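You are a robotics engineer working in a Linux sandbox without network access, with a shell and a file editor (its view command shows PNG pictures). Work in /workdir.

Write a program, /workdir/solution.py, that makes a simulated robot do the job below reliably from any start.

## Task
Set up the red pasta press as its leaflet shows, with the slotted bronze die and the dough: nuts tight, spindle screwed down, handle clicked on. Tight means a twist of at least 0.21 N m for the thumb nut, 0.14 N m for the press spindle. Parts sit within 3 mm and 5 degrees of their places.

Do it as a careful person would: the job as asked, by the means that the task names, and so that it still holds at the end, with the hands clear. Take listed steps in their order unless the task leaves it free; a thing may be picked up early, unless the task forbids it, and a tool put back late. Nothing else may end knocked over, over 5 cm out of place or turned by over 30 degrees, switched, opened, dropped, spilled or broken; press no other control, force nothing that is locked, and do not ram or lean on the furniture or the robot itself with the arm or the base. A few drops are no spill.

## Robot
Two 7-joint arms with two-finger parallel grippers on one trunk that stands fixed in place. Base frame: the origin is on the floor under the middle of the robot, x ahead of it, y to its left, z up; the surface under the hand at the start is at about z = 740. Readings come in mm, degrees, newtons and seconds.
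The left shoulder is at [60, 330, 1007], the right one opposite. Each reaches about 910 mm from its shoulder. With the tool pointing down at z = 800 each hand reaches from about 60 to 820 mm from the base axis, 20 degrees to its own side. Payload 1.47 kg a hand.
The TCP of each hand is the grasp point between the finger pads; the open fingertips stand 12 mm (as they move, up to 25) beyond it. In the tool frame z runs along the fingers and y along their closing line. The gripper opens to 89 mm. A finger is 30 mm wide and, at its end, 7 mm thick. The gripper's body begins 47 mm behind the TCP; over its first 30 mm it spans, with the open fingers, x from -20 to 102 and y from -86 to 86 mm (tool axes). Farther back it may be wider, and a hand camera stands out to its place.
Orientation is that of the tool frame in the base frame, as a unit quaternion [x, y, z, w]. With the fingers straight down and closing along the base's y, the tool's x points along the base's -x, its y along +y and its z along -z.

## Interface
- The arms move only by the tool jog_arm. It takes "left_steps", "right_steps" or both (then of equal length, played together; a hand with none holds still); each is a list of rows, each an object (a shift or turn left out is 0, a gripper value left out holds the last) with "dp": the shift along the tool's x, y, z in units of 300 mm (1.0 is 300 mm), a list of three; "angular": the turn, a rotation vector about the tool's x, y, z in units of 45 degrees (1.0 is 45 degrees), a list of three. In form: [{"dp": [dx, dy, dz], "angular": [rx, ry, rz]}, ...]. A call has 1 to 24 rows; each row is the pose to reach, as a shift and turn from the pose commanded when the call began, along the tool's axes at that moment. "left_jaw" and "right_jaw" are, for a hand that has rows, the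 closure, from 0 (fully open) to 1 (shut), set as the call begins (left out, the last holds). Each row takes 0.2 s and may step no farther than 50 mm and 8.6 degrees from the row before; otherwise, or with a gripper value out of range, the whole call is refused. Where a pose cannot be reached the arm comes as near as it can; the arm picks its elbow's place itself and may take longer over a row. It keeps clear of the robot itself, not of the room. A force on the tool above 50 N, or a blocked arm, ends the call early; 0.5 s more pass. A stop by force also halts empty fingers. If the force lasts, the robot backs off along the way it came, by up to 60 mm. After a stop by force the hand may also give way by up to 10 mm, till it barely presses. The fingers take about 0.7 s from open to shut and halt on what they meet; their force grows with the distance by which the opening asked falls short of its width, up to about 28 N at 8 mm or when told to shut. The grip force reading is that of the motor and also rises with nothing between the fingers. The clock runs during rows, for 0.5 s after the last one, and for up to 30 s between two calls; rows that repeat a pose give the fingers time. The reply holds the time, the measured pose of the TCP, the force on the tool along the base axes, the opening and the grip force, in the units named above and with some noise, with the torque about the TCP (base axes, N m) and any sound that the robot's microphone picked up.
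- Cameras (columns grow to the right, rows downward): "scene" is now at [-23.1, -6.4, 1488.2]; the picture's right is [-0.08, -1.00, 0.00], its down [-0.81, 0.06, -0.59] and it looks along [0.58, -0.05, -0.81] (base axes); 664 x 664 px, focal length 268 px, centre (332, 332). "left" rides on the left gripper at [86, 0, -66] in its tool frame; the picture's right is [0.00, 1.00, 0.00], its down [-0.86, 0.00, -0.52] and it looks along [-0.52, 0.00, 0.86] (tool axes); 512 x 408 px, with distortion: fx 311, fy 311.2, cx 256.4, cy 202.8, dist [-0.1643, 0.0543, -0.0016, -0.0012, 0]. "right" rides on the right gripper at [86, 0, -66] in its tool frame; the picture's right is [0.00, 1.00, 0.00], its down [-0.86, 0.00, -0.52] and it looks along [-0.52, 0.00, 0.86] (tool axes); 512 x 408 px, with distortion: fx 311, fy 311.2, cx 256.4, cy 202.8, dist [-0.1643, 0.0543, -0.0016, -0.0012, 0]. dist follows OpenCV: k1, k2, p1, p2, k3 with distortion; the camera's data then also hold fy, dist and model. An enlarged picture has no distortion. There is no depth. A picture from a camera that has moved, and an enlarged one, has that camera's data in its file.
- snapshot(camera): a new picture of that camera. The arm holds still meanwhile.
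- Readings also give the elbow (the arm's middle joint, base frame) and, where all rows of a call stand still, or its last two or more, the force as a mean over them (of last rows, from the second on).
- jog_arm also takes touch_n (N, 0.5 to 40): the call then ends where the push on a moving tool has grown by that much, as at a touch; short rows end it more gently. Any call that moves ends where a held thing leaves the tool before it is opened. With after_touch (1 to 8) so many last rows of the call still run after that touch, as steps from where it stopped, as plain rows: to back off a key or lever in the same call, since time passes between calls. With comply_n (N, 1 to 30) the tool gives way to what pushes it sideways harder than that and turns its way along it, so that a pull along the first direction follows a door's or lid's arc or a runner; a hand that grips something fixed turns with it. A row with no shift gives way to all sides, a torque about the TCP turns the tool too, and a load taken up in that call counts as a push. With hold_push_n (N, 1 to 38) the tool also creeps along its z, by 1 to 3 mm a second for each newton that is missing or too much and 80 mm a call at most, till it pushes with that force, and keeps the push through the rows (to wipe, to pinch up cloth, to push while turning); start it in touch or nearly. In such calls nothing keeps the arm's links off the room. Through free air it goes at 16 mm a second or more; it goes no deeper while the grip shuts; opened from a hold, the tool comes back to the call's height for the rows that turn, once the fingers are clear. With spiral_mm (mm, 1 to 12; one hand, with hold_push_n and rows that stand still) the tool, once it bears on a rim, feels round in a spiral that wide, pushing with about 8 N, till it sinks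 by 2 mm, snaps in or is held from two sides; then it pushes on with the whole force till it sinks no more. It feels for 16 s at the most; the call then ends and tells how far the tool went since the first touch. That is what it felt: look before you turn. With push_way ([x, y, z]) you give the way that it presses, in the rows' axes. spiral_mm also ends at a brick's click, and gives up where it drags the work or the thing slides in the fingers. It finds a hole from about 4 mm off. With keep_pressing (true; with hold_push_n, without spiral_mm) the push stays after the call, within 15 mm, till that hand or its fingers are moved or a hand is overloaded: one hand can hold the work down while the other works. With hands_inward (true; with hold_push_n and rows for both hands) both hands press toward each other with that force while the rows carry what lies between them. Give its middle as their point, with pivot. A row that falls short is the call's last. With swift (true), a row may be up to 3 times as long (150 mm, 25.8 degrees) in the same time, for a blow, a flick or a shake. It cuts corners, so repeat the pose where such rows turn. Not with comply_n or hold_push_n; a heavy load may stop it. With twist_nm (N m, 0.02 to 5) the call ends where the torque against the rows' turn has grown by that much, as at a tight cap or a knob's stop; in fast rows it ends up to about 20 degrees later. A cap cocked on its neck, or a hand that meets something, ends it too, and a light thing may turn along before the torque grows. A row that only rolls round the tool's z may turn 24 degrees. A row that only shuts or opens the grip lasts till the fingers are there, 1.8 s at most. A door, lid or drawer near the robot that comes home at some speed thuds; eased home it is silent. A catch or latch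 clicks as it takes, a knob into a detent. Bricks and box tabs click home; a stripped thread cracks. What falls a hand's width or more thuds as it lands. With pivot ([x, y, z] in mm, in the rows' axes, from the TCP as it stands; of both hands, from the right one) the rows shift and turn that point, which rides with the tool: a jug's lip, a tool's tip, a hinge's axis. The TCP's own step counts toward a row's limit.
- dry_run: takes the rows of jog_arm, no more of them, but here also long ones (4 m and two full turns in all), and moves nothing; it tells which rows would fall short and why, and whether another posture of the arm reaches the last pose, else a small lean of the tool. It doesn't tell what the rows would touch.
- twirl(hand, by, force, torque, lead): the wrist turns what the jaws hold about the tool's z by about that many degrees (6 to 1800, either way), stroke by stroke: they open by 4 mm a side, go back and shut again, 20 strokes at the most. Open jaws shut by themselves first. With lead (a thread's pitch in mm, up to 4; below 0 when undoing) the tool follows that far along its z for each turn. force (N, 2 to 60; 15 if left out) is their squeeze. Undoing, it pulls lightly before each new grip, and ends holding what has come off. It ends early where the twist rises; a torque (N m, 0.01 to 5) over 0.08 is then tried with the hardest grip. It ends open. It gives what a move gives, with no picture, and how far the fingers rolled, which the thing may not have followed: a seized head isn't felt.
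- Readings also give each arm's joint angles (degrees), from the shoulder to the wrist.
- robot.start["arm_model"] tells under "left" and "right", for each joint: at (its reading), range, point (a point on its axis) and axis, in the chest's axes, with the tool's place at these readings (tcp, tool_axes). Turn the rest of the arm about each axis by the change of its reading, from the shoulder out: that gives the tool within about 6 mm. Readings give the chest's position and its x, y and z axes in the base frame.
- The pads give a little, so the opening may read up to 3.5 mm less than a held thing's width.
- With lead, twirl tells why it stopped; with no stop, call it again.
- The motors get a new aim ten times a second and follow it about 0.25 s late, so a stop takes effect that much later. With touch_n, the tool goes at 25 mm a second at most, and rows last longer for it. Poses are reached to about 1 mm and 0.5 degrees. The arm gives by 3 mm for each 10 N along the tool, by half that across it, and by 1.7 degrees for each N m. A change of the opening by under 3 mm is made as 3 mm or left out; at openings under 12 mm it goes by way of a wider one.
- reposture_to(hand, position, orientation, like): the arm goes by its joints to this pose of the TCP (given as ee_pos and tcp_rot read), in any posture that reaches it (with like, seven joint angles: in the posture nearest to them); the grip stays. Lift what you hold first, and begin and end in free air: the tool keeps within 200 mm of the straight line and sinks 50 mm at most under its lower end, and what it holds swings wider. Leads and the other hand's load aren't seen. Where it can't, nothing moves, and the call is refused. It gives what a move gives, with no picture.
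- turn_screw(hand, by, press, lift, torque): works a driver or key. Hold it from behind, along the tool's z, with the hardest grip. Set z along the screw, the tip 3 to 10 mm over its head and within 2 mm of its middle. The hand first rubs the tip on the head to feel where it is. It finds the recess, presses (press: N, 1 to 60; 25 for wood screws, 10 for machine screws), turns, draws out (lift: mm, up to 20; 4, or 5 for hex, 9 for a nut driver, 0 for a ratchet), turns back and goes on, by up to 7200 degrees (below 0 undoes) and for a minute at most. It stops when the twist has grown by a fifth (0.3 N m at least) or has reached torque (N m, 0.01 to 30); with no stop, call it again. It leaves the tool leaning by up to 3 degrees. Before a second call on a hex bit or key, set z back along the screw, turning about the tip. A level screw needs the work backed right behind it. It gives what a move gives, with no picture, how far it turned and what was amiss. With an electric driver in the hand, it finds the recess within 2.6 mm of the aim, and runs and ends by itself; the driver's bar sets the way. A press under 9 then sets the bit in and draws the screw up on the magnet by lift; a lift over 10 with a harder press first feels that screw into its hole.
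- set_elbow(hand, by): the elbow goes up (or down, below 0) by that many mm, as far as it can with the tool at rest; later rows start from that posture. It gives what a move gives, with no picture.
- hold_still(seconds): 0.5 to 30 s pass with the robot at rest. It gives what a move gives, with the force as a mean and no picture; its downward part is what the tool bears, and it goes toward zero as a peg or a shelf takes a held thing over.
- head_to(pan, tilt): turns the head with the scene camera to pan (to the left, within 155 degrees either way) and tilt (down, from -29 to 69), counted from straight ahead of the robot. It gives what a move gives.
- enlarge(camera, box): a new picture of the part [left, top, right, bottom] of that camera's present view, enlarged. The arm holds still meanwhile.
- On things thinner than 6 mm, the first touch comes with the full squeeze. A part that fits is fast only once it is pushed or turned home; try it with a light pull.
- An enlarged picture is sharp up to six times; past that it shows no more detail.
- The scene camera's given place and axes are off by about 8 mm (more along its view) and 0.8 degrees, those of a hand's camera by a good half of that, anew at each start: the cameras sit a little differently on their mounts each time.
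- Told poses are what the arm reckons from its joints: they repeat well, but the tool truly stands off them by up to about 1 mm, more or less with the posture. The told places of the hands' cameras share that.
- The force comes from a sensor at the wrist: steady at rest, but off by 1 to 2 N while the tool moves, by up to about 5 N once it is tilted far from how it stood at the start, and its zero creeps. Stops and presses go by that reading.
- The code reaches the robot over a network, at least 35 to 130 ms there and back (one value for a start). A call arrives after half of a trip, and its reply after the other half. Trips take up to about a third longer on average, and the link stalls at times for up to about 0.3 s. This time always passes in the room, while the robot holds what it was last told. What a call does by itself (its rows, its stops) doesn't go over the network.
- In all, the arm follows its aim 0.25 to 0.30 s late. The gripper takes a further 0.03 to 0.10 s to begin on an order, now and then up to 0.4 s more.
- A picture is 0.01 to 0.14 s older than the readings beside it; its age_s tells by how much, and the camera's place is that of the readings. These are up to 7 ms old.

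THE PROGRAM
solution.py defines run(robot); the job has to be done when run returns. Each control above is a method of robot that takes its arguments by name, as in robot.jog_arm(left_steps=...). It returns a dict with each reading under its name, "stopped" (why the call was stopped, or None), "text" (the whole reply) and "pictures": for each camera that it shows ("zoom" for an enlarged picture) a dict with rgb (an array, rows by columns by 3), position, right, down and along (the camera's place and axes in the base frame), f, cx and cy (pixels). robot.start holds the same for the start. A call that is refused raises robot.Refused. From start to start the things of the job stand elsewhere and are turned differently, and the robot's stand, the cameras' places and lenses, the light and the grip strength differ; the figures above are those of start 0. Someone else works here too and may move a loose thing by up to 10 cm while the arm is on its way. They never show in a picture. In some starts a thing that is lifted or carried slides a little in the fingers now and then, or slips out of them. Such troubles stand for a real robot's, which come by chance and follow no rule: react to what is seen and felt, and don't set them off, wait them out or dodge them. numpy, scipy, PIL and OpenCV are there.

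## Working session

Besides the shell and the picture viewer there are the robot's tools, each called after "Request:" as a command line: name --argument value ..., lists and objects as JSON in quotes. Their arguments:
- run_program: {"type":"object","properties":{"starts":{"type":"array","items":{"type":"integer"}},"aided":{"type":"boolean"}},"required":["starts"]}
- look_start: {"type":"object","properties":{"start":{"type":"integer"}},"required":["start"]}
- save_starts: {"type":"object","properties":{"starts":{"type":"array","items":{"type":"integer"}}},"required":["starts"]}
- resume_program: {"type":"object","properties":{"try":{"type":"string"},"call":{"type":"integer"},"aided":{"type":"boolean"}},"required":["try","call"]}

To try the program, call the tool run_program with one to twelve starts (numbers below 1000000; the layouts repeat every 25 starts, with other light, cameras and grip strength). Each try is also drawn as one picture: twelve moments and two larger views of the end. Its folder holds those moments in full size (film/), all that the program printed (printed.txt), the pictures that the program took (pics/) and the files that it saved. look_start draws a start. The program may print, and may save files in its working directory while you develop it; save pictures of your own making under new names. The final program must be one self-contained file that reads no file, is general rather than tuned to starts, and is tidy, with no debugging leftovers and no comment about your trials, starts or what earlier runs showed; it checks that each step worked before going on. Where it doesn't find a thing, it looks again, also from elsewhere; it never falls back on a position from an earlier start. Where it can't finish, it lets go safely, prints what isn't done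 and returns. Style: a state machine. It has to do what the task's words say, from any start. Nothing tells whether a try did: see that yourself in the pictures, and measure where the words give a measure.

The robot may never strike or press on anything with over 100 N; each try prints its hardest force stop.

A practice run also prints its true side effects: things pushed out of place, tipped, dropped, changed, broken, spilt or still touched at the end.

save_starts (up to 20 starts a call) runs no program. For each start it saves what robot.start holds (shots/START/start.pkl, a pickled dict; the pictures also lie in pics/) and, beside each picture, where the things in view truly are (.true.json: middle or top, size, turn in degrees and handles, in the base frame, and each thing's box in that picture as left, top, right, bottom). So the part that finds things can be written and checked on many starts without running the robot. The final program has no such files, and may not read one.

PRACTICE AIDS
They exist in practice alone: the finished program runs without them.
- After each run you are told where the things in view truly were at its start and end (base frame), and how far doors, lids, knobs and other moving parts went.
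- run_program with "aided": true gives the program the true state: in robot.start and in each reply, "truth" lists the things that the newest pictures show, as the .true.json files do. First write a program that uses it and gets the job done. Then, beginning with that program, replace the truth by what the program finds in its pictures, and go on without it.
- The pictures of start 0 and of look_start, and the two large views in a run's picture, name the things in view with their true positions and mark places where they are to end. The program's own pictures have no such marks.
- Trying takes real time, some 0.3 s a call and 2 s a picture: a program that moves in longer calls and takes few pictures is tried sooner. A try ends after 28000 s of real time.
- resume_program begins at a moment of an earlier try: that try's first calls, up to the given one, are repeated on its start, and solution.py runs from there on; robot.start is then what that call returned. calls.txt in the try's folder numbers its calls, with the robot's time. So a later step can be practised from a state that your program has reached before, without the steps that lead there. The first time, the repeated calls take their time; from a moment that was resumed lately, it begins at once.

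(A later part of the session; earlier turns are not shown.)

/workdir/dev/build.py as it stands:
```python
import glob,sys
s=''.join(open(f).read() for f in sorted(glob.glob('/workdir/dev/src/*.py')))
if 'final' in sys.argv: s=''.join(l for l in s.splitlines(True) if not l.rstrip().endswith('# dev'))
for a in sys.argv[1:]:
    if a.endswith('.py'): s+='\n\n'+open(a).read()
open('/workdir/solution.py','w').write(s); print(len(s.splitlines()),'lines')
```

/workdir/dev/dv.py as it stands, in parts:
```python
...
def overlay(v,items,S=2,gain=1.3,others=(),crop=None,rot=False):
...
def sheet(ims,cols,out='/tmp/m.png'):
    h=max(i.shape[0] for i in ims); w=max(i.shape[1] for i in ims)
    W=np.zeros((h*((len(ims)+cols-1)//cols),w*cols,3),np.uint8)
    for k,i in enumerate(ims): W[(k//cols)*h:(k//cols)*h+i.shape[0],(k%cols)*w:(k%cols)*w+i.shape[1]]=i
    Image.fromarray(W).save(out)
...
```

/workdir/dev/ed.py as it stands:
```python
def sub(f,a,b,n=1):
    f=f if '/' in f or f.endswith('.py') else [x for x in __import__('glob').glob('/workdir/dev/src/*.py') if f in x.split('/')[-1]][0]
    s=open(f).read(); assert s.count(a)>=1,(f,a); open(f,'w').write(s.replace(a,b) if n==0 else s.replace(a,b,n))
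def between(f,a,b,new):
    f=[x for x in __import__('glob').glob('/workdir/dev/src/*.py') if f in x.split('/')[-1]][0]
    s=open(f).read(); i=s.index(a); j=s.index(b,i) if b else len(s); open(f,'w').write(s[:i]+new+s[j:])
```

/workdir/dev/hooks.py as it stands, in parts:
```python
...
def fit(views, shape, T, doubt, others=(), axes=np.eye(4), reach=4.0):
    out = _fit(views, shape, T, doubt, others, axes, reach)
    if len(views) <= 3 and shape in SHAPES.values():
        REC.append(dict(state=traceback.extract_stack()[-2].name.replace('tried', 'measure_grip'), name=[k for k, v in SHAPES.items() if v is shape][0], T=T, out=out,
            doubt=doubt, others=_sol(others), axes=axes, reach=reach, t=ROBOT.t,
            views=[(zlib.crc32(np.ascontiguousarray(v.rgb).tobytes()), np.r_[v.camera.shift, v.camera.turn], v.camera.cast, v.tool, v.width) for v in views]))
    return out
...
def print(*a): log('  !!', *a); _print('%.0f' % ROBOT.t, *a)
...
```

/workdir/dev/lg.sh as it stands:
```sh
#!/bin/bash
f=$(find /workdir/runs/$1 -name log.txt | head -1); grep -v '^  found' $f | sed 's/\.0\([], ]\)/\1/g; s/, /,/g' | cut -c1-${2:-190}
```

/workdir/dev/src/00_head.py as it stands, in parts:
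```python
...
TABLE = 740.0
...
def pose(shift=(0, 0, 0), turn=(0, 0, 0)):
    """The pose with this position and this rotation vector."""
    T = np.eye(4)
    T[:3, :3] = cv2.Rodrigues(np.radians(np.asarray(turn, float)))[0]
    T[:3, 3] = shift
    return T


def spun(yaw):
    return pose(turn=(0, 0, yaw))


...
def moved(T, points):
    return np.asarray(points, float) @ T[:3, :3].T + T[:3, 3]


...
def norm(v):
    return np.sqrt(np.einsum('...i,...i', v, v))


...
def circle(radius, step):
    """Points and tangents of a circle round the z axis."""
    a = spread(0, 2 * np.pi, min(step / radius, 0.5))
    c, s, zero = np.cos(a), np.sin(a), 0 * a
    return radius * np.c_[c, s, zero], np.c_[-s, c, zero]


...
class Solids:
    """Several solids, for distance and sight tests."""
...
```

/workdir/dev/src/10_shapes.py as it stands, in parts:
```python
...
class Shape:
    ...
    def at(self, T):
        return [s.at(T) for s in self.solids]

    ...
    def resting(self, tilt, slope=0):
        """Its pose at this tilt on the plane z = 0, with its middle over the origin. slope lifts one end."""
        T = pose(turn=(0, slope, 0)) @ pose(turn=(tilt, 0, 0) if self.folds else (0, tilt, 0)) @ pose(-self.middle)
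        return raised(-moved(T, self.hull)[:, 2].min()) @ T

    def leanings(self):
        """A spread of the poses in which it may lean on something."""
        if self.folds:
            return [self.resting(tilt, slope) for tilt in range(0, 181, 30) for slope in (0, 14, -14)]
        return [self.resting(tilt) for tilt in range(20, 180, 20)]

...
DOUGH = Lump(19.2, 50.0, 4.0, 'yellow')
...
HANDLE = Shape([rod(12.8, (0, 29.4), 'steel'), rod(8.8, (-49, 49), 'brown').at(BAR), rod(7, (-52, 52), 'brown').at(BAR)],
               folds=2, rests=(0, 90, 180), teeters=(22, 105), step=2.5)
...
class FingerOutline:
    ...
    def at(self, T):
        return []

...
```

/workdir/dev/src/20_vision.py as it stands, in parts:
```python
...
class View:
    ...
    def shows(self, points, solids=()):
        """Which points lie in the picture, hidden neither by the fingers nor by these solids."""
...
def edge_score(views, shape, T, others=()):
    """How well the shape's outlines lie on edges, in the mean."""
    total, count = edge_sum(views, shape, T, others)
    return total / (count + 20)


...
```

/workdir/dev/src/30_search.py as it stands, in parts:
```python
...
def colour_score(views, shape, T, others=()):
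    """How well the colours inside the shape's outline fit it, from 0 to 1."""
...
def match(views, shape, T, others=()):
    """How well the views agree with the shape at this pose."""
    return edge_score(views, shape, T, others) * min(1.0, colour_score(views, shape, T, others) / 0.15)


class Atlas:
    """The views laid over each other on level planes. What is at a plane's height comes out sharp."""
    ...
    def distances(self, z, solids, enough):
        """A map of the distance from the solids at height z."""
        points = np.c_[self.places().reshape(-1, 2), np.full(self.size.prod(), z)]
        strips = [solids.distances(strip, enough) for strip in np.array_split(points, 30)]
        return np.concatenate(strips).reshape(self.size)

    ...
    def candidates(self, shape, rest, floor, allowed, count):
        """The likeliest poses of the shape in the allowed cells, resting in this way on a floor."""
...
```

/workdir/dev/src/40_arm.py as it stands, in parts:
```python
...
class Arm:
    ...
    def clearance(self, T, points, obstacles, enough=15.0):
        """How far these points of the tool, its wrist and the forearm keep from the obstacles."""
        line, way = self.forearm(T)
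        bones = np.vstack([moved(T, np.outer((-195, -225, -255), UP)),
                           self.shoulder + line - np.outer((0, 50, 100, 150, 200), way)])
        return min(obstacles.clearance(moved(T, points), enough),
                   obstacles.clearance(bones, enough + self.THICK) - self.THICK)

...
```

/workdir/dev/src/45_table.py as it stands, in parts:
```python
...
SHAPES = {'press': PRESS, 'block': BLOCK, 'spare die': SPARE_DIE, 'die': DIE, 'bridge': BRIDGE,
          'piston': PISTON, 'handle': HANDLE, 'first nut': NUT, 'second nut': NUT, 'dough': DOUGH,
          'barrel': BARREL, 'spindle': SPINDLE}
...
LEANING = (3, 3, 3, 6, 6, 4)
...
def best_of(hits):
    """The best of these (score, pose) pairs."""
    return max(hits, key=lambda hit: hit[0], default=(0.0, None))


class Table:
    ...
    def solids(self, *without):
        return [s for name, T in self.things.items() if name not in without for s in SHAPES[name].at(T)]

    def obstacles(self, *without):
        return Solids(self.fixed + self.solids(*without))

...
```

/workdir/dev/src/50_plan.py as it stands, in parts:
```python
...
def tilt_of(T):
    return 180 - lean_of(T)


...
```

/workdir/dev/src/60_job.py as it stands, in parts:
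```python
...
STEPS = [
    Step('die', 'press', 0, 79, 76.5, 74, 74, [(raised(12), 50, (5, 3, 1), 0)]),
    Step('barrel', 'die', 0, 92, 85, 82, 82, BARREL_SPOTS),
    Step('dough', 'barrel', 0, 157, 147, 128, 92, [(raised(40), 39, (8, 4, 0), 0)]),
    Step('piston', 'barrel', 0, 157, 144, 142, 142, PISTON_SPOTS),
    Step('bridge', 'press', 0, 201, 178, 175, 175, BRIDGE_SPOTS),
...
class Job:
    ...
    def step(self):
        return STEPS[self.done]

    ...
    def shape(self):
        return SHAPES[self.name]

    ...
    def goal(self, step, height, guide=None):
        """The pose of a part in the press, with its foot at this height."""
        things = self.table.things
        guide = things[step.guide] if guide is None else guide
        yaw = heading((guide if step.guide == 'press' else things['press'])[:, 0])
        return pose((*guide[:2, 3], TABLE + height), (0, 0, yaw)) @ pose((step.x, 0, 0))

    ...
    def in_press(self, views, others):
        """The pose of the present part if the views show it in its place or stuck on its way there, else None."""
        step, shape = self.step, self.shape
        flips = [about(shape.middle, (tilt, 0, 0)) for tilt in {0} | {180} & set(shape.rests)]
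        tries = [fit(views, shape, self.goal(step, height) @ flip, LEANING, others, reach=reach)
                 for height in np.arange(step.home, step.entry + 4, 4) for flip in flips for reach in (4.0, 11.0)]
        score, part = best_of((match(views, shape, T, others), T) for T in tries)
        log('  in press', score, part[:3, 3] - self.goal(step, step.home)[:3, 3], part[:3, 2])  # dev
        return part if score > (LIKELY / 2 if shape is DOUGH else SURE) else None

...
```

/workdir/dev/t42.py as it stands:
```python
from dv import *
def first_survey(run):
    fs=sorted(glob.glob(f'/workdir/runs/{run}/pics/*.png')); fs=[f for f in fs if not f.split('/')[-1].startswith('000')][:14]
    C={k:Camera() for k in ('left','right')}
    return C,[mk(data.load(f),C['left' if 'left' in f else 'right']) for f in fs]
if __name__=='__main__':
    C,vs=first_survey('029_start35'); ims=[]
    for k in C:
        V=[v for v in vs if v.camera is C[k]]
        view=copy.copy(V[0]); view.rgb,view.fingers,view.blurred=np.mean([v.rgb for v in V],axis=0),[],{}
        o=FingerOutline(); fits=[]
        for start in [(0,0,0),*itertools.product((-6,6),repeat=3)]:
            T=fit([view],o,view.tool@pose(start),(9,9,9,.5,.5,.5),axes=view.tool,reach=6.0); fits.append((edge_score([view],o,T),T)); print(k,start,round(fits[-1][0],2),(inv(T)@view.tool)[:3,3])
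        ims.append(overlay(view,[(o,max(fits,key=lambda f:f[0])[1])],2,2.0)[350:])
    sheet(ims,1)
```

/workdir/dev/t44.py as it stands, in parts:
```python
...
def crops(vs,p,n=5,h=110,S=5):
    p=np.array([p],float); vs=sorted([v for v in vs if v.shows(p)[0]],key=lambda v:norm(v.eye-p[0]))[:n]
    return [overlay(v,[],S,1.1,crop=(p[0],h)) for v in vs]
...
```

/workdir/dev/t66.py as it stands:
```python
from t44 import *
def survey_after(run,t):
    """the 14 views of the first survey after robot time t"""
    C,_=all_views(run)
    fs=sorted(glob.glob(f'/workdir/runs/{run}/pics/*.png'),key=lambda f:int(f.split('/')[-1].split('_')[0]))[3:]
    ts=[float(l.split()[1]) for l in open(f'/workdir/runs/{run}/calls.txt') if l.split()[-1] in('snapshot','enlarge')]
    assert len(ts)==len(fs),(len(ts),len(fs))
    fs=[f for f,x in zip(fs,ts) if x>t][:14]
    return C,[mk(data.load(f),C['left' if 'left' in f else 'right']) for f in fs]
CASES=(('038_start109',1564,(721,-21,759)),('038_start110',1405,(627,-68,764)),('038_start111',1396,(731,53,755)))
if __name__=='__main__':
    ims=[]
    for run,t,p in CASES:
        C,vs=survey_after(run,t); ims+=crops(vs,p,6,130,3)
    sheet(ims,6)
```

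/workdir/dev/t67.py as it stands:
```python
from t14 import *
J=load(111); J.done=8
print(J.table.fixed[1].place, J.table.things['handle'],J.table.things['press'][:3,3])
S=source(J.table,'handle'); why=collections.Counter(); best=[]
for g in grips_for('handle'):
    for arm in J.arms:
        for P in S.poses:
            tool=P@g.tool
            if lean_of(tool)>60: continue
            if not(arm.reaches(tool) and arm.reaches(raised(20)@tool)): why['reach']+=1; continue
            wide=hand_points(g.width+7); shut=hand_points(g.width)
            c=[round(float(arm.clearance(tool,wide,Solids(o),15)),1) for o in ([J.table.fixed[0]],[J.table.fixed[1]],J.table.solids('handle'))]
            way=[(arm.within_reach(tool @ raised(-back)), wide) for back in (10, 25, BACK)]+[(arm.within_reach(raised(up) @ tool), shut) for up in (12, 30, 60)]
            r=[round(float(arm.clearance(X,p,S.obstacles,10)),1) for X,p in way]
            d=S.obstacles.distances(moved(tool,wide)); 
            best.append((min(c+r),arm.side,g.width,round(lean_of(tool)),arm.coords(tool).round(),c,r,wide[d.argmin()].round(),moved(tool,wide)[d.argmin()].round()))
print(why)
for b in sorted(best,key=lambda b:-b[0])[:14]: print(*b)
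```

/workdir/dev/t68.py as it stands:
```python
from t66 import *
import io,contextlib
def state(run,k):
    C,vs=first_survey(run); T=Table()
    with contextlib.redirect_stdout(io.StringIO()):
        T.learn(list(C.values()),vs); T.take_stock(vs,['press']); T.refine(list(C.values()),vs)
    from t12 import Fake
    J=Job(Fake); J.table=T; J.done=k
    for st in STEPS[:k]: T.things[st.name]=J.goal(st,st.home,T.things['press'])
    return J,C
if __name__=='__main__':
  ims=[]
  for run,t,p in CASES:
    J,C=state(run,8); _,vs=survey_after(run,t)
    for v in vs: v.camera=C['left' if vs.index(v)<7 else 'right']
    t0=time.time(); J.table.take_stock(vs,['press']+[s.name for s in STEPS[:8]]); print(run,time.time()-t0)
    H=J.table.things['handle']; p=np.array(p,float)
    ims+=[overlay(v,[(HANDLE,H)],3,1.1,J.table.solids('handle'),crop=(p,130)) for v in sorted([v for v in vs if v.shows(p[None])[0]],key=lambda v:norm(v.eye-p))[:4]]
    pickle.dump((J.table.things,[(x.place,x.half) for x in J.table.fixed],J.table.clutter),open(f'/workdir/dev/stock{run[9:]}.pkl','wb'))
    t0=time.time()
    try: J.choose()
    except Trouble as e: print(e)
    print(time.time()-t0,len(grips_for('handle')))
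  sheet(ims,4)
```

```bash
cd /workdir/dev; export OMP_NUM_THREADS=1; python3 build.py hooks.py; sed 's/^print(J.table.fixed.*/J.table.things["handle"]=pose((720.7,8.8,TABLE))@spun(heading((-.98,.2))+90)@HANDLE.resting(90); print(J.table.things["handle"])/' t67.py > t71.py; python3 t71.py
cat > t72.py <<'E'
from t68 import *
for run,t in (('039_start129',469),('039_start111',489)):
    J,C=state(run,2); _,vs=survey_after(run,t)
    for v in vs: v.camera=C['left' if vs.index(v)<7 else 'right']
    others=[s for n in ('press','die','barrel') for s in SHAPES[n].at(J.table.things[n])]; st=J.step; home=J.goal(st,st.home); ims=[]
    res=[]
    for h in np.arange(st.home,st.entry+4,4):
        for turn in [(0,0,0)]+([(15,0,0),(-15,0,0),(0,15,0),(0,-15,0)] if h>138 else []):
            for reach in (4.,11.):
                T=fit(vs,DOUGH,J.goal(st,h)@pose(turn=turn),LEANING,others,reach=reach)
                res.append((round(match(vs,DOUGH,T,others),3),h,turn,reach,moved(T,DOUGH.middle).round(),round(tilt_of(T)),T))
    for r in sorted(res,key=lambda r:-r[0])[:8]: print(r[:-1])
    p=moved(home,(0,0,60))
    if '129' in run: sheet([overlay(v,[(DOUGH,max(res,key=lambda r:r[0])[-1])],3,1.1,others,crop=(p,110)) for v in sorted([v for v in vs if v.shows(p[None])[0]],key=lambda v:norm(v.eye-p))[:8]],4)
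E
python3 t72.py
```

```text
1925 lines
[[ -0.2    0.    -0.98 735.1 ]
 [ -0.98  -0.     0.2    5.86]
 [  0.     1.     0.   752.71]
 [  0.     0.     0.     1.  ]]
Counter({'reach': 1533})
-0.0 right 18 26 [707. -44. 776.  26.   0. 257.] [5.7, 15.0, 1.2] [-0.0, 2.3, 10.0, 5.4, 9.4, 10.0] [-10. -16.  25.] [689. -39. 751.]
-0.3 right 18 39 [712. -37. 773.  38.   8. 253.] [0.4, 13.0, -0.3] [0.8, 1.0, 9.5, 9.6, 10.0, 10.0] [-15. -16.  25.] [689. -31. 750.]
-0.4 right 18 16 [708. -40. 778.  16.   3. 258.] [8.2, 15.0, -0.4] [2.9, 6.6, 10.0, 5.8, 9.1, 7.9] [ 14. -40. -27.] [673. -27. 812.]
-1.4 right 18 16 [710. -29. 778.  16.   3. 258.] [8.2, 15.0, -1.4] [2.5, 9.7, 9.9, 3.3, 9.6, 7.7] [ 14. -40. -27.] [675. -15. 812.]
-1.5 left 18 55 [724.  62. 768. -55.   7.  75.] [-0.6, 0.6, -0.8] [0.7, 5.3, 9.1, -1.5, 2.2, 10.0] [ 25.  50. -52.] [676. 102. 813.]
-1.5 right 18 16 [707. -39. 774.  16.   3. 258.] [4.4, 15.0, -1.5] [1.0, 4.0, 10.0, 3.5, 9.6, 7.4] [ 14. -40. -27.] [673. -26. 808.]
-1.6 left 18 55 [727.  74. 768. -55.   7.  75.] [-0.6, -1.6, 3.3] [0.3, 3.2, 7.0, 3.7, 5.9, 10.0] [-32. -56. -84.] [797. 149. 795.]
-1.9 right 18 26 [707. -43. 773.  26.   0. 257.] [2.1, 15.0, -1.9] [0.4, 0.7, 10.0, 5.5, 9.5, 10.0] [ -6. -20.  25.] [686. -33. 750.]
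-1.9 left 18 45 [726.  71. 771. -45.   4.  76.] [1.3, 8.3, -0.9] [1.3, 7.3, 10.0, -1.9, 6.3, 10.0] [ 20.  50. -47.] [676. 101. 813.]
-2.0 right 18 35 [704. -36. 774.  33. -12. 260.] [3.4, 15.0, -2.0] [0.1, 7.4, 7.5, 1.6, 4.0, 7.0] [-15. -20.  21.] [687. -32. 746.]
-2.0 right 18 35 [702. -45. 771.  33. -12. 260.] [0.1, 15.0, -2.0] [-1.0, -0.6, 10.0, 2.4, 6.0, 8.1] [ -6. -20.  25.] [687. -33. 745.]
-2.2 right 18 35 [708. -36. 774.  35.  -2. 257.] [3.4, 15.0, -2.2] [3.4, 5.1, 10.0, 5.9, 10.0, 10.0] [-12. -20.  25.] [687. -28. 749.]
-2.2 right 18 26 [703. -42. 773.  23. -11. 260.] [2.1, 15.0, -2.2] [2.2, 2.5, 9.1, 3.9, 4.8, 6.1] [ -6. -20.  25.] [687. -34. 746.]
-2.4 right 18 26 [702. -43. 776.  23. -11. 260.] [5.7, 15.0, -2.4] [2.0, 5.6, 9.2, 4.9, 4.9, 7.2] [ -6. -20.  25.] [686. -35. 749.]
  fingers 0.45
  fingers 0.44
(np.float32(0.096), np.int64(92), (0, 0, 0), 11.0, array([679.,  -9., 844.]), 7)
(np.float32(0.096), np.int64(120), (0, 0, 0), 4.0, array([688.,  -9., 887.]), 4)
(np.float32(0.096), np.int64(140), (-15, 0, 0), 11.0, array([690.,  -9., 892.]), 16)
(np.float32(0.094), np.int64(112), (0, 0, 0), 11.0, array([688.,  -9., 887.]), 4)
(np.float32(0.093), np.int64(140), (0, 15, 0), 11.0, array([687., -11., 894.]), 11)
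(np.float32(0.093), np.int64(152), (0, -15, 0), 11.0, array([687., -13., 915.]), 19)
(np.float32(0.093), np.int64(156), (0, -15, 0), 11.0, array([688., -13., 914.]), 21)
(np.float32(0.091), np.int64(152), (0, -15, 0), 4.0, array([687., -13., 915.]), 19)
  fingers 0.41
  fingers 0.42
(np.float32(0.282), np.int64(144), (0, 15, 0), 11.0, array([642.,  47., 908.]), 25)
(np.float32(0.282), np.int64(148), (0, 15, 0), 4.0, array([642.,  47., 908.]), 25)
(np.float32(0.282), np.int64(148), (0, 15, 0), 11.0, array([642.,  47., 908.]), 25)
(np.float32(0.282), np.int64(152), (0, 15, 0), 11.0, array([642.,  47., 908.]), 25)
(np.float32(0.282), np.int64(156), (0, 15, 0), 11.0, array([642.,  47., 908.]), 25)
(np.float32(0.281), np.int64(140), (0, 15, 0), 11.0, array([642.,  47., 908.]), 25)
(np.float32(0.281), np.int64(144), (0, 15, 0), 4.0, array([642.,  47., 908.]), 25)
(np.float32(0.278), np.int64(140), (0, 15, 0), 4.0, array([642.,  47., 908.]), 25)
```

View /tmp/m.png

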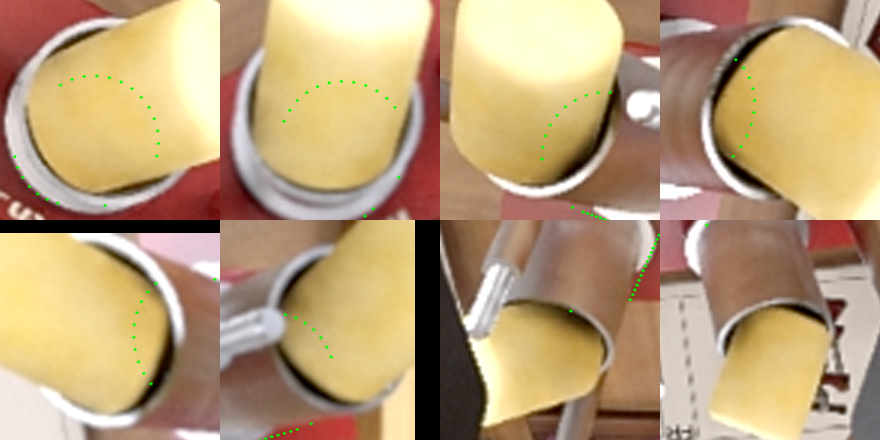

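```bash
cd /workdir/dev; export OMP_NUM_THREADS=1; PYTHONPATH=. python3 - <<'E'
from ed import *
sub('job',"""        tries = [fit(views, shape, self.goal(step, height) @ flip, LEANING, others, reach=reach)
                 for height in np.arange(step.home, step.entry + 4, 4) for flip in flips for reach in (4.0, 11.0)]
""","""        starts = [self.goal(step, height) @ flip for height in np.arange(step.home, step.entry + 4, 4) for flip in flips]
        starts += [self.goal(step, max(step.home, step.entry - 12)) @ pose(turn=lean) for lean in circle(22, 11)[0]]
        tries = [fit(views, shape, T, LEANING, others, reach=reach) for T in starts for reach in (4.0, 11.0)]
""")
E
python3 build.py hooks.py
cat > t73.py <<'E'
from t68 import *
for run,t,k in (('039_start129',469,2),('039_start111',489,2),('039_start111',219,2),('039_start111',1650,8),('039_start110',430,5),('039_start129',126,0),('039_start129',569,3)):
    J,C=state(run,k); _,vs=survey_after(run,t); J.name=J.step.name
    for v in vs: v.camera=C['left' if vs.index(v)<7 else 'right']
    others=[s for n in ['press']+[x.name for x in STEPS[:k]] for s in SHAPES[n].at(J.table.things[n])]; t0=time.time()
    p=J.in_press(vs,others); print(run,J.name,None if p is None else (moved(p,J.shape.middle).round(),tilt_of(p)),time.time()-t0,flush=True)
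E
timeout 570 python3 t73.py
```

```text
1926 lines
  fingers 0.45
  fingers 0.44
  in press 0.2 [-5.68, 5.29, 58.78] [0.44, -0.39, 0.81]
039_start129 dough (array([694., -14., 911.]), np.float64(35.6721959154176)) 7.043112277984619
  fingers 0.41
  fingers 0.42
  in press 0.28 [-0.17, -5.37, 53.66] [0.06, 0.44, 0.9]
039_start111 dough (array([642.,  46., 908.]), np.float64(26.121030294126854)) 6.8991827964782715
  fingers 0.41
  fingers 0.42
  in press 0.01 [-4.39, -0.72, 54.02] [0.4, 0.08, 0.91]
039_start111 dough None 8.674280881881714
  fingers 0.41
  fingers 0.42
  in press 0.05 [-1.9, -0.93, -4.63] [0.43, -0.1, 0.9]
039_start111 handle None 9.544837474822998
  fingers 0.43
  fingers 0.36
  in press 0.0 [-1.3, 8.74, -7.51] [0.21, 0.39, 0.9]
039_start110 first nut None 6.489922285079956
  fingers 0.45
  fingers 0.44
  in press 0.0 [0.23, -0.07, -12.99] [-0.07, -0.02, 1.0]
039_start129 die None 6.330564260482788
  fingers 0.45
  fingers 0.44
  in press 0.02 [-2.92, 1.4, 22.46] [0.08, 0.13, -0.99]
039_start129 piston None 7.007387399673462
```

Request:
run_program --starts '[126,128,130,131,132,133]'

```text
start 126: the program ran to its end; ended at 1270 s after 593 calls; force stops 0; side effects: none; picture: runs/040_start126/film.png
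truly, at the start (base frame, mm): slotted bronze die middle [620.0, 190.0, 749.0], turned -179.0 degrees; press barrel middle [421.0, 50.0, 777.0], turned -94.0 degrees; pasta dough middle [719.0, 143.0, 765.0], turned 8.0 degrees; press piston middle [407.0, -58.0, 754.0], turned 47.0 degrees; press bridge middle [516.0, 80.0, 747.0], turned 112.0 degrees; thumb nut middle [584.0, -82.0, 773.0], turned 79.0 degrees; thumb nut middle [573.0, -141.0, 773.0], turned 79.0 degrees; press spindle middle [701.0, 72.0, 756.0], turned 9.0 degrees; press handle middle [716.0, -138.0, 781.0], turned -101.0 degrees; four-hole die middle [495.0, 230.0, 749.0], turned -90.0 degrees; smoked duck chunk middle [499.0, 324.0, 762.0], turned 87.0 degrees
truly, at the end (base frame, mm): press barrel middle [640.0, 40.0, 859.0], turned -94.0 degrees; press piston middle [641.0, 40.0, 896.0], turned 66.0 degrees; press bridge middle [639.0, 40.0, 922.0], turned 90.0 degrees; thumb nut middle [640.0, 95.0, 936.0], turned 17.0 degrees; thumb nut middle [640.0, -15.0, 936.0], turned 18.0 degrees; press spindle middle [639.0, 40.0, 948.0], turned 126.0 degrees; press handle middle [639.0, 40.0, 990.0], turned -90.0 degrees; smoked duck chunk middle [536.0, 376.0, 762.0], turned -103.0 degrees; small enamel pan middle [610.0, 550.0, 762.0], turned -90.0 degrees; smoked duck chunk middle [499.0, 324.0, 762.0], turned 87.0 degrees
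1270 The press is set up.

start 128: the program ran to its end; ended at 1225 s after 552 calls; force stops 0; side effects: none; picture: runs/040_start128/film.png
truly, at the start (base frame, mm): slotted bronze die middle [550.0, 180.0, 749.0], turned -171.0 degrees; press barrel middle [608.0, 279.0, 777.0], turned 163.0 degrees; pasta dough middle [440.0, 63.0, 765.0], turned 92.0 degrees; press piston middle [539.0, 58.0, 754.0], turned -32.0 degrees; press bridge middle [722.0, 113.0, 747.0], turned 77.0 degrees; thumb nut middle [585.0, -40.0, 773.0], turned 90.0 degrees; thumb nut middle [585.0, -100.0, 773.0], turned 90.0 degrees; press spindle middle [550.0, -158.0, 752.0], turned -5.0 degrees; press handle middle [725.0, -70.0, 781.0], turned -90.0 degrees; four-hole die middle [495.0, 280.0, 749.0], turned -90.0 degrees
truly, at the end (base frame, mm): press barrel middle [641.0, 89.0, 859.0], turned 73.0 degrees; press piston middle [641.0, 90.0, 896.0], turned -13.0 degrees; press bridge middle [641.0, 90.0, 922.0], turned 90.0 degrees; thumb nut middle [640.0, 35.0, 936.0], turned 32.0 degrees; thumb nut middle [640.0, 145.0, 936.0], turned 52.0 degrees; press spindle middle [641.0, 90.0, 948.0], turned 142.0 degrees; press handle middle [641.0, 90.0, 990.0], turned 91.0 degrees; smoked duck chunk middle [536.0, 426.0, 762.0], turned -103.0 degrees; smoked duck chunk middle [499.0, 374.0, 762.0], turned 87.0 degrees; small enamel pan middle [610.0, 600.0, 762.0], turned -90.0 degrees; smoked duck chunk middle [610.0, 426.0, 762.0], turned 104.0 degrees; smoked duck chunk middle [573.0, 374.0, 762.0], turned 77.0 degrees
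1225 The press is set up.

start 130: the program ran to its end; ended at 1310 s after 580 calls; force stops 0; side effects: none; picture: runs/040_start130/film.png
truly, at the start (base frame, mm): slotted bronze die middle [387.0, -38.0, 749.0], turned -27.0 degrees; press barrel middle [709.0, 76.0, 777.0], turned -27.0 degrees; pasta dough middle [573.0, 97.0, 765.0], turned 24.0 degrees; press piston middle [493.0, -299.0, 754.0], turned -5.0 degrees; press bridge middle [512.0, -63.0, 747.0], turned -66.0 degrees; thumb nut middle [581.0, -214.0, 773.0], turned 78.0 degrees; thumb nut middle [568.0, -272.0, 773.0], turned 78.0 degrees; press spindle middle [734.0, -15.0, 752.0], turned -14.0 degrees; press handle middle [712.0, -273.0, 781.0], turned -102.0 degrees; four-hole die middle [495.0, 130.0, 749.0], turned -90.0 degrees
truly, at the end (base frame, mm): press barrel middle [642.0, -59.0, 859.0], turned -58.0 degrees; press piston middle [642.0, -59.0, 896.0], turned 25.0 degrees; press bridge middle [639.0, -59.0, 922.0], turned -90.0 degrees; thumb nut middle [640.0, -115.0, 936.0], turned 17.0 degrees; thumb nut middle [640.0, -5.0, 936.0], turned 41.0 degrees; press spindle middle [639.0, -59.0, 949.0], turned 177.0 degrees; press handle middle [639.0, -59.0, 990.0], turned -90.0 degrees; small enamel pan middle [610.0, 450.0, 762.0], turned -90.0 degrees
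1310 The press is set up.

start 131: the program ran to its end; ended at 1306 s after 584 calls; force stops 0; side effects: none; picture: runs/040_start131/film.png
truly, at the start (base frame, mm): slotted bronze die middle [721.0, 47.0, 749.0], turned -149.0 degrees; press barrel middle [681.0, 206.0, 777.0], turned -68.0 degrees; pasta dough middle [363.0, 113.0, 765.0], turned 140.0 degrees; press piston middle [512.0, 95.0, 754.0], turned 58.0 degrees; press bridge middle [363.0, -83.0, 747.0], turned 115.0 degrees; thumb nut middle [501.0, -159.0, 773.0], turned 116.0 degrees; thumb nut middle [527.0, -213.0, 773.0], turned 116.0 degrees; press spindle middle [383.0, 34.0, 752.0], turned -45.0 degrees; press handle middle [640.0, -126.0, 781.0], turned -64.0 degrees; four-hole die middle [495.0, 230.0, 749.0], turned -90.0 degrees; press parts block middle [577.0, -156.0, 758.0], turned -64.0 degrees; smoked duck chunk middle [499.0, 324.0, 762.0], turned 87.0 degrees
truly, at the end (base frame, mm): press barrel middle [640.0, 40.0, 859.0], turned -108.0 degrees; press piston middle [641.0, 40.0, 896.0], turned 68.0 degrees; press bridge middle [640.0, 39.0, 922.0], turned 90.0 degrees; thumb nut middle [640.0, 95.0, 936.0], turned 76.0 degrees; thumb nut middle [640.0, -15.0, 936.0], turned 64.0 degrees; press spindle middle [640.0, 39.0, 949.0], turned -136.0 degrees; press handle middle [640.0, 39.0, 990.0], turned -90.0 degrees; smoked duck chunk middle [536.0, 376.0, 762.0], turned -103.0 degrees; small enamel pan middle [610.0, 550.0, 762.0], turned -90.0 degrees; smoked duck chunk middle [499.0, 324.0, 762.0], turned 87.0 degrees
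182 dough: it is not where it was
1306 The press is set up.

start 132: the program ran to its end; ended at 2513 s after 1083 calls; force stops 0; side effects: none; picture: runs/040_start132/film.png
truly, at the start (base frame, mm): slotted bronze die middle [577.0, 155.0, 749.0], turned -86.0 degrees; press barrel middle [626.0, 54.0, 777.0], turned 144.0 degrees; pasta dough middle [708.0, 109.0, 765.0], turned 153.0 degrees; press piston middle [499.0, -168.0, 754.0], turned 110.0 degrees; press bridge middle [435.0, -61.0, 747.0], turned 20.0 degrees; thumb nut middle [585.0, -190.0, 773.0], turned 90.0 degrees; thumb nut middle [585.0, -250.0, 773.0], turned 90.0 degrees; press spindle middle [429.0, -233.0, 752.0], turned -170.0 degrees; press handle middle [725.0, -220.0, 781.0], turned -90.0 degrees; four-hole die middle [495.0, 130.0, 749.0], turned -90.0 degrees; smoked duck chunk middle [499.0, 224.0, 762.0], turned 87.0 degrees; smoked duck chunk middle [573.0, 224.0, 762.0], turned 77.0 degrees; smoked duck chunk middle [536.0, 276.0, 762.0], turned -103.0 degrees
truly, at the end (base frame, mm): press barrel middle [641.0, -59.0, 859.0], turned 153.0 degrees; press piston middle [641.0, -59.0, 896.0], turned 106.0 degrees; press bridge middle [640.0, -59.0, 922.0], turned 90.0 degrees; thumb nut middle [640.0, -115.0, 936.0], turned 11.0 degrees; thumb nut middle [640.0, -5.0, 936.0], turned 50.0 degrees; press spindle middle [640.0, -59.0, 948.0], turned -159.0 degrees; press handle middle [767.0, -246.0, 756.0], turned -87.0 degrees; small enamel pan middle [610.0, 450.0, 762.0], turned -90.0 degrees
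154 barrel: it is not where it was
1285 handle: stopped in row 10 (right hand): the held thing left the tool; the commanded pose is now the measured one
1503 handle: it is not to be seen
1746 handle: it is not to be seen
1990 handle: it is not to be seen
2235 handle: it is not to be seen
2477 handle: it is not to be seen
2513 Not done: handle

start 133: the program ran to its end; ended at 1211 s after 539 calls; force stops 0; side effects: none; picture: runs/040_start133/film.png
truly, at the start (base frame, mm): slotted bronze die middle [572.0, 220.0, 749.0], turned -114.0 degrees; press barrel middle [667.0, 203.0, 777.0], turned 82.0 degrees; pasta dough middle [535.0, 105.0, 765.0], turned -170.0 degrees; press piston middle [524.0, -21.0, 754.0], turned 24.0 degrees; press bridge middle [439.0, 97.0, 747.0], turned 125.0 degrees; thumb nut middle [484.0, -140.0, 773.0], turned 103.0 degrees; thumb nut middle [497.0, -199.0, 773.0], turned 103.0 degrees; press spindle middle [721.0, 85.0, 752.0], turned 57.0 degrees; press handle middle [627.0, -138.0, 781.0], turned -77.0 degrees; press parts block middle [559.0, -154.0, 758.0], turned -77.0 degrees
truly, at the end (base frame, mm): press barrel middle [639.0, 40.0, 859.0], turned 41.0 degrees; press piston middle [639.0, 41.0, 896.0], turned 33.0 degrees; press bridge middle [640.0, 39.0, 922.0], turned 90.0 degrees; thumb nut middle [640.0, 95.0, 936.0], turned 64.0 degrees; thumb nut middle [640.0, -15.0, 936.0], turned 43.0 degrees; press spindle middle [640.0, 39.0, 948.0], turned 97.0 degrees; press handle middle [640.0, 39.0, 990.0], turned -90.0 degrees; smoked duck chunk middle [536.0, 376.0, 762.0], turned -103.0 degrees; small enamel pan middle [610.0, 550.0, 762.0], turned -90.0 degrees; smoked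 duck chunk middle [499.0, 324.0, 762.0], turned 87.0 degrees
1210 The press is set up.
```

```bash
cd /workdir/dev; export OMP_NUM_THREADS=1; ./lg.sh 040_start132 | sed -n '/choose handle/,$p' | head -30; grep 'found \(handle\|block\)' ../runs/040_start132/log.txt; cat t44.py; cat > t74.py <<'E'
from t66 import *
C,vs=survey_after('040_start132',1286); sheet(crops(vs,(767,-246,756),8,170,3),4)
E
python3 t74.py
```

```text
  found block 0.2 [655.55, -218.42, 753.0] [-0.0, 0.0, 1.0] 0.2 [0.21]
  found handle 0.19 [726.21, -219.73, 780.7] [-0.0, -0.0, 1.0] 0.19 [0.1, 0.19]
  found block 0.21 [655.62, -218.64, 753.0] [-0.0, 0.0, 1.0] 0.21 [0.22]
  found handle 0.19 [726.16, -219.78, 780.7] [-0.0, -0.0, 1.0] 0.19 [0.11, 0.18]
  found block 0.24 [654.76, -218.72, 753.0] [-0.0, 0.0, 1.0] 0.24 [0.24]
  found handle 0.07 [478.91, 247.62, 754.7] [-0.0, 0.0, -1.0] 0.07 [0.04, 0.06]
  found handle 0.07 [479.93, 650.79, 754.7] [-0.0, -0.0, -1.0] 0.07 [0.04, 0.07]
  found block 0.24 [654.83, -218.84, 753.0] [-0.0, 0.0, 1.0] 0.24 [0.24]
  found handle 0.07 [756.46, -29.3, 752.71] [1.0, 0.02, 0.0] 0.07 [0.0, 0.07]
  found handle 0.07 [756.64, -29.63, 752.71] [1.0, 0.03, 0.0] 0.07 [0.02, 0.08]
  found block 0.25 [655.25, -218.82, 753.0] [-0.0, 0.0, 1.0] 0.25 [0.24]
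  found handle 0.06 [756.65, -18.97, 752.71] [1.0, 0.03, 0.0] 0.06 [-0.0, 0.06]
  found handle 0.07 [756.33, -32.05, 752.71] [1.0, 0.03, 0.0] 0.07 [0.01, 0.07]
  found block 0.24 [654.91, -218.66, 753.0] [-0.0, 0.0, 1.0] 0.24 [0.24]
  found handle 0.07 [756.54, -41.38, 752.71] [1.0, 0.03, 0.0] 0.07 [0.0, 0.06]
  found handle 0.07 [756.25, -10.28, 752.71] [1.0, 0.03, 0.0] 0.07 [0.01, 0.07]
  found block 0.23 [654.74, -218.68, 753.0] [-0.0, 0.0, 1.0] 0.23 [0.24]
  found handle 0.06 [755.96, -30.46, 752.71] [1.0, 0.03, 0.0] 0.06 [-0.01, 0.07]
  found handle 0.06 [480.29, 248.5, 754.7] [0.0, 0.0, -1.0] 0.06 [0.04, 0.07]
from t42 import *
def all_views(run):
    C,vs=first_survey(run); T=Table(); 
    for c in C.values(): calibrate_by_fingers(c,[v for v in vs if v.camera is c])
    calibrate_by_features(list(C.values()),vs)
    top = np.mgrid[330:600:15, -120:220:15, TABLE:TABLE + 1].reshape(3, -1).T
    for camera in C.values():
        camera.cast = np.median(np.vstack([sample(view.tones(), view.project(top))[view.shows(top)] for view in vs if view.camera is camera]), axis=0)
    fs=[f for f in sorted(glob.glob(f'/workdir/runs/{run}/pics/*.png'),key=lambda f:int(f.split('/')[-1].split('_')[0])) if not f.split('/')[-1].startswith('000')]
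    surveys=[]; cur=[]
    for k,f in enumerate(fs):
        if 'zoom' in f or (k+1<len(fs) and 'zoom' in fs[k+1]): continue
        cur.append(f)
        if len(cur)==14: surveys.append(cur); cur=[]
    return C,[[mk(data.load(f),C['left' if 'left' in f else 'right']) for f in s] for s in surveys]
def crops(vs,p,n=5,h=110,S=5):
    p=np.array([p],float); vs=sorted([v for v in vs if v.shows(p)[0]],key=lambda v:norm(v.eye-p[0]))[:n]
    return [overlay(v,[],S,1.1,crop=(p[0],h)) for v in vs]
if __name__=='__main__':
    C,S=all_views('029_start27'); print(len(S))
    sheet(crops(S[0],(590,261,755),6,130)+crops(S[2],(371,-43,755),6,130)+crops(S[0],(432,214,754),6,130,2)+crops(S[-1],(465,121,754),6,130,2),6)
  fingers 0.45
  fingers 0.47
```

View /tmp/m.png

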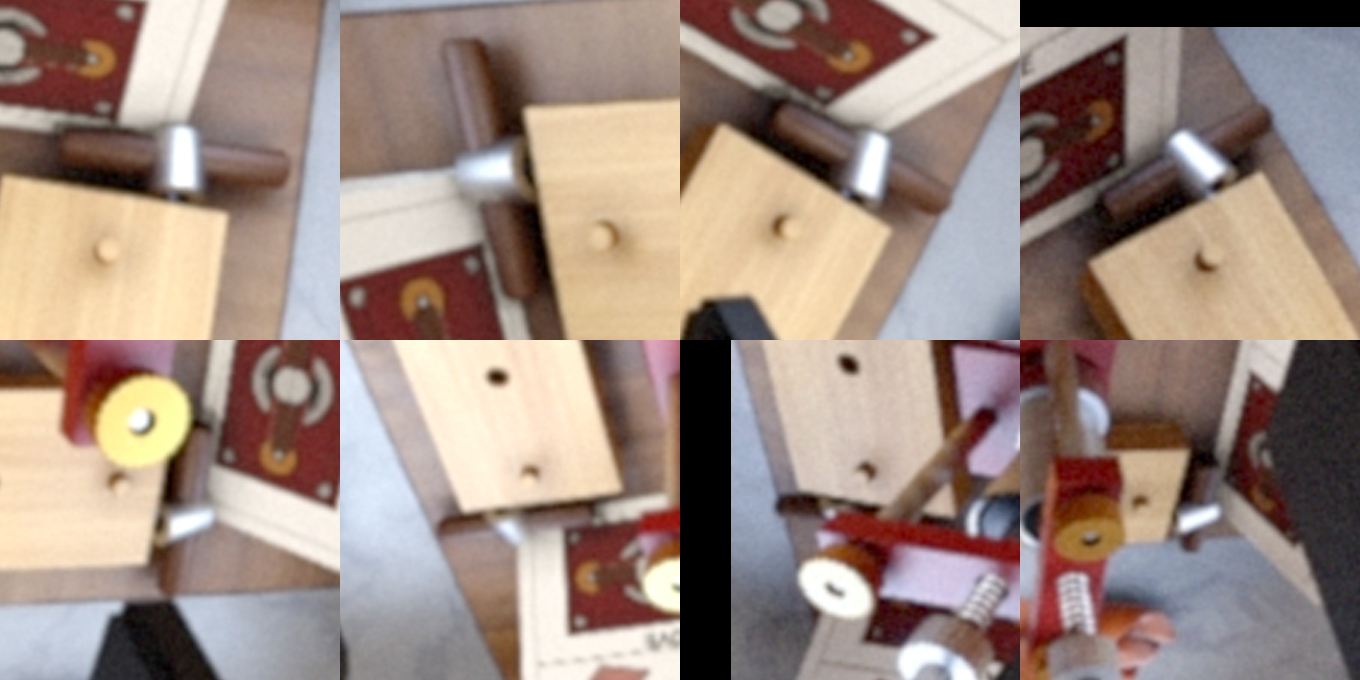

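```bash
cd /workdir/dev; export OMP_NUM_THREADS=1; cat > t75.py <<'E'
from t68 import *
run='040_start132'; J,C=state(run,8); _,vs=survey_after(run,1286)
for v in vs: v.camera=C['left' if vs.index(v)<7 else 'right']
T=J.table; T.things.pop('handle'); others=T.solids(); print(T.fixed[1].place)
res=[]
for tilt in (50,70,90,110):
  for yaw in (90,270):
    X=pose((767,-246,TABLE))@spun(yaw+3)@HANDLE.resting(tilt)
    for _ in range(2): X=fit(vs,HANDLE,X,LEANING,others,reach=6)
    res.append((match(vs,HANDLE,X,others),X)); print(tilt,yaw,res[-1][0],edge_score(vs,HANDLE,X,others),colour_score(vs,HANDLE,X,others),moved(X,HANDLE.middle).round(),X[:3,2].round(2),T.obstacles().clearance(moved(X,HANDLE.hull)),Solids([T.fixed[1]]).clearance(moved(X,HANDLE.hull)))
X=best_of(res)[1]; p=moved(X,HANDLE.middle)
sheet([overlay(v,[(HANDLE,X)],4,1.1,others,crop=(p,130)) for v in sorted([v for v in vs if v.shows(p[None])[0]],key=lambda v:norm(v.eye-p))[:6]],3)
A=Atlas(vs,others); ob=T.obstacles(); al=(A.distances(TABLE-3,ob,1)<0)&(A.distances(TABLE+8,ob,6)>=6)
for rest in [HANDLE.resting(90)]+HANDLE.leanings()[6:12]:
    print(round(tilt_of(rest)),[k for k,Y in enumerate(A.candidates(HANDLE,rest,TABLE,al,60)) if norm((moved(Y,HANDLE.middle)-p)[:2])<10])
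T.things['handle']=X
pickle.dump((T.things,[(x.place,x.half) for x in T.fixed],T.clutter),open('/workdir/dev/stock132.pkl','wb'))
E
python3 t75.py
```

```text
  fingers 0.45
  fingers 0.47
[[  0.86  -0.01   0.51 918.77]
 [  0.01   1.     0.   -29.04]
 [ -0.51   0.     0.86 799.07]
 [  0.     0.     0.     1.  ]]
50 90 0.05790644 0.05790644 0.47049725 [ 771. -246.  752.] [0.74 0.01 0.67] -11.030218387411551 -11.030218387411551
50 270 0.05782565 0.05782565 0.37708884 [ 765. -247.  757.] [-0.92 -0.08  0.38] -5.484159931867964 -2.9684716949571595
70 90 0.07702016 0.07702016 0.4607173 [ 773. -246.  751.] [0.93 0.01 0.38] -15.432278356516477 -15.432278356516477
70 270 0.0574554 0.0574554 0.38291308 [ 766. -247.  756.] [-0.93 -0.11  0.34] -5.601417247545612 -4.556225706471778
90 90 0.07467696 0.07467696 0.39806828 [ 772. -246.  752.] [0.99 0.03 0.12] -14.316947975409477 -14.316947975409477
90 270 0.05605038 0.05605038 0.37918893 [ 766. -243.  756.] [-1.   -0.07 -0.01] -7.478027896228284 -7.478027896228284
110 90 0.07021823 0.07021823 0.42490542 [ 771. -247.  755.] [ 0.91  0.08 -0.41] -10.289793523696488 -10.289793523696488
110 270 0.029356305 0.029356305 0.38032508 [ 768. -249.  749.] [-0.96 -0.09 -0.25] -12.152021882829047 -12.152021882829047
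90 [0]
60 [0]
61 [0]
61 [0]
90 [0]
90 [0]
90 [0]
```

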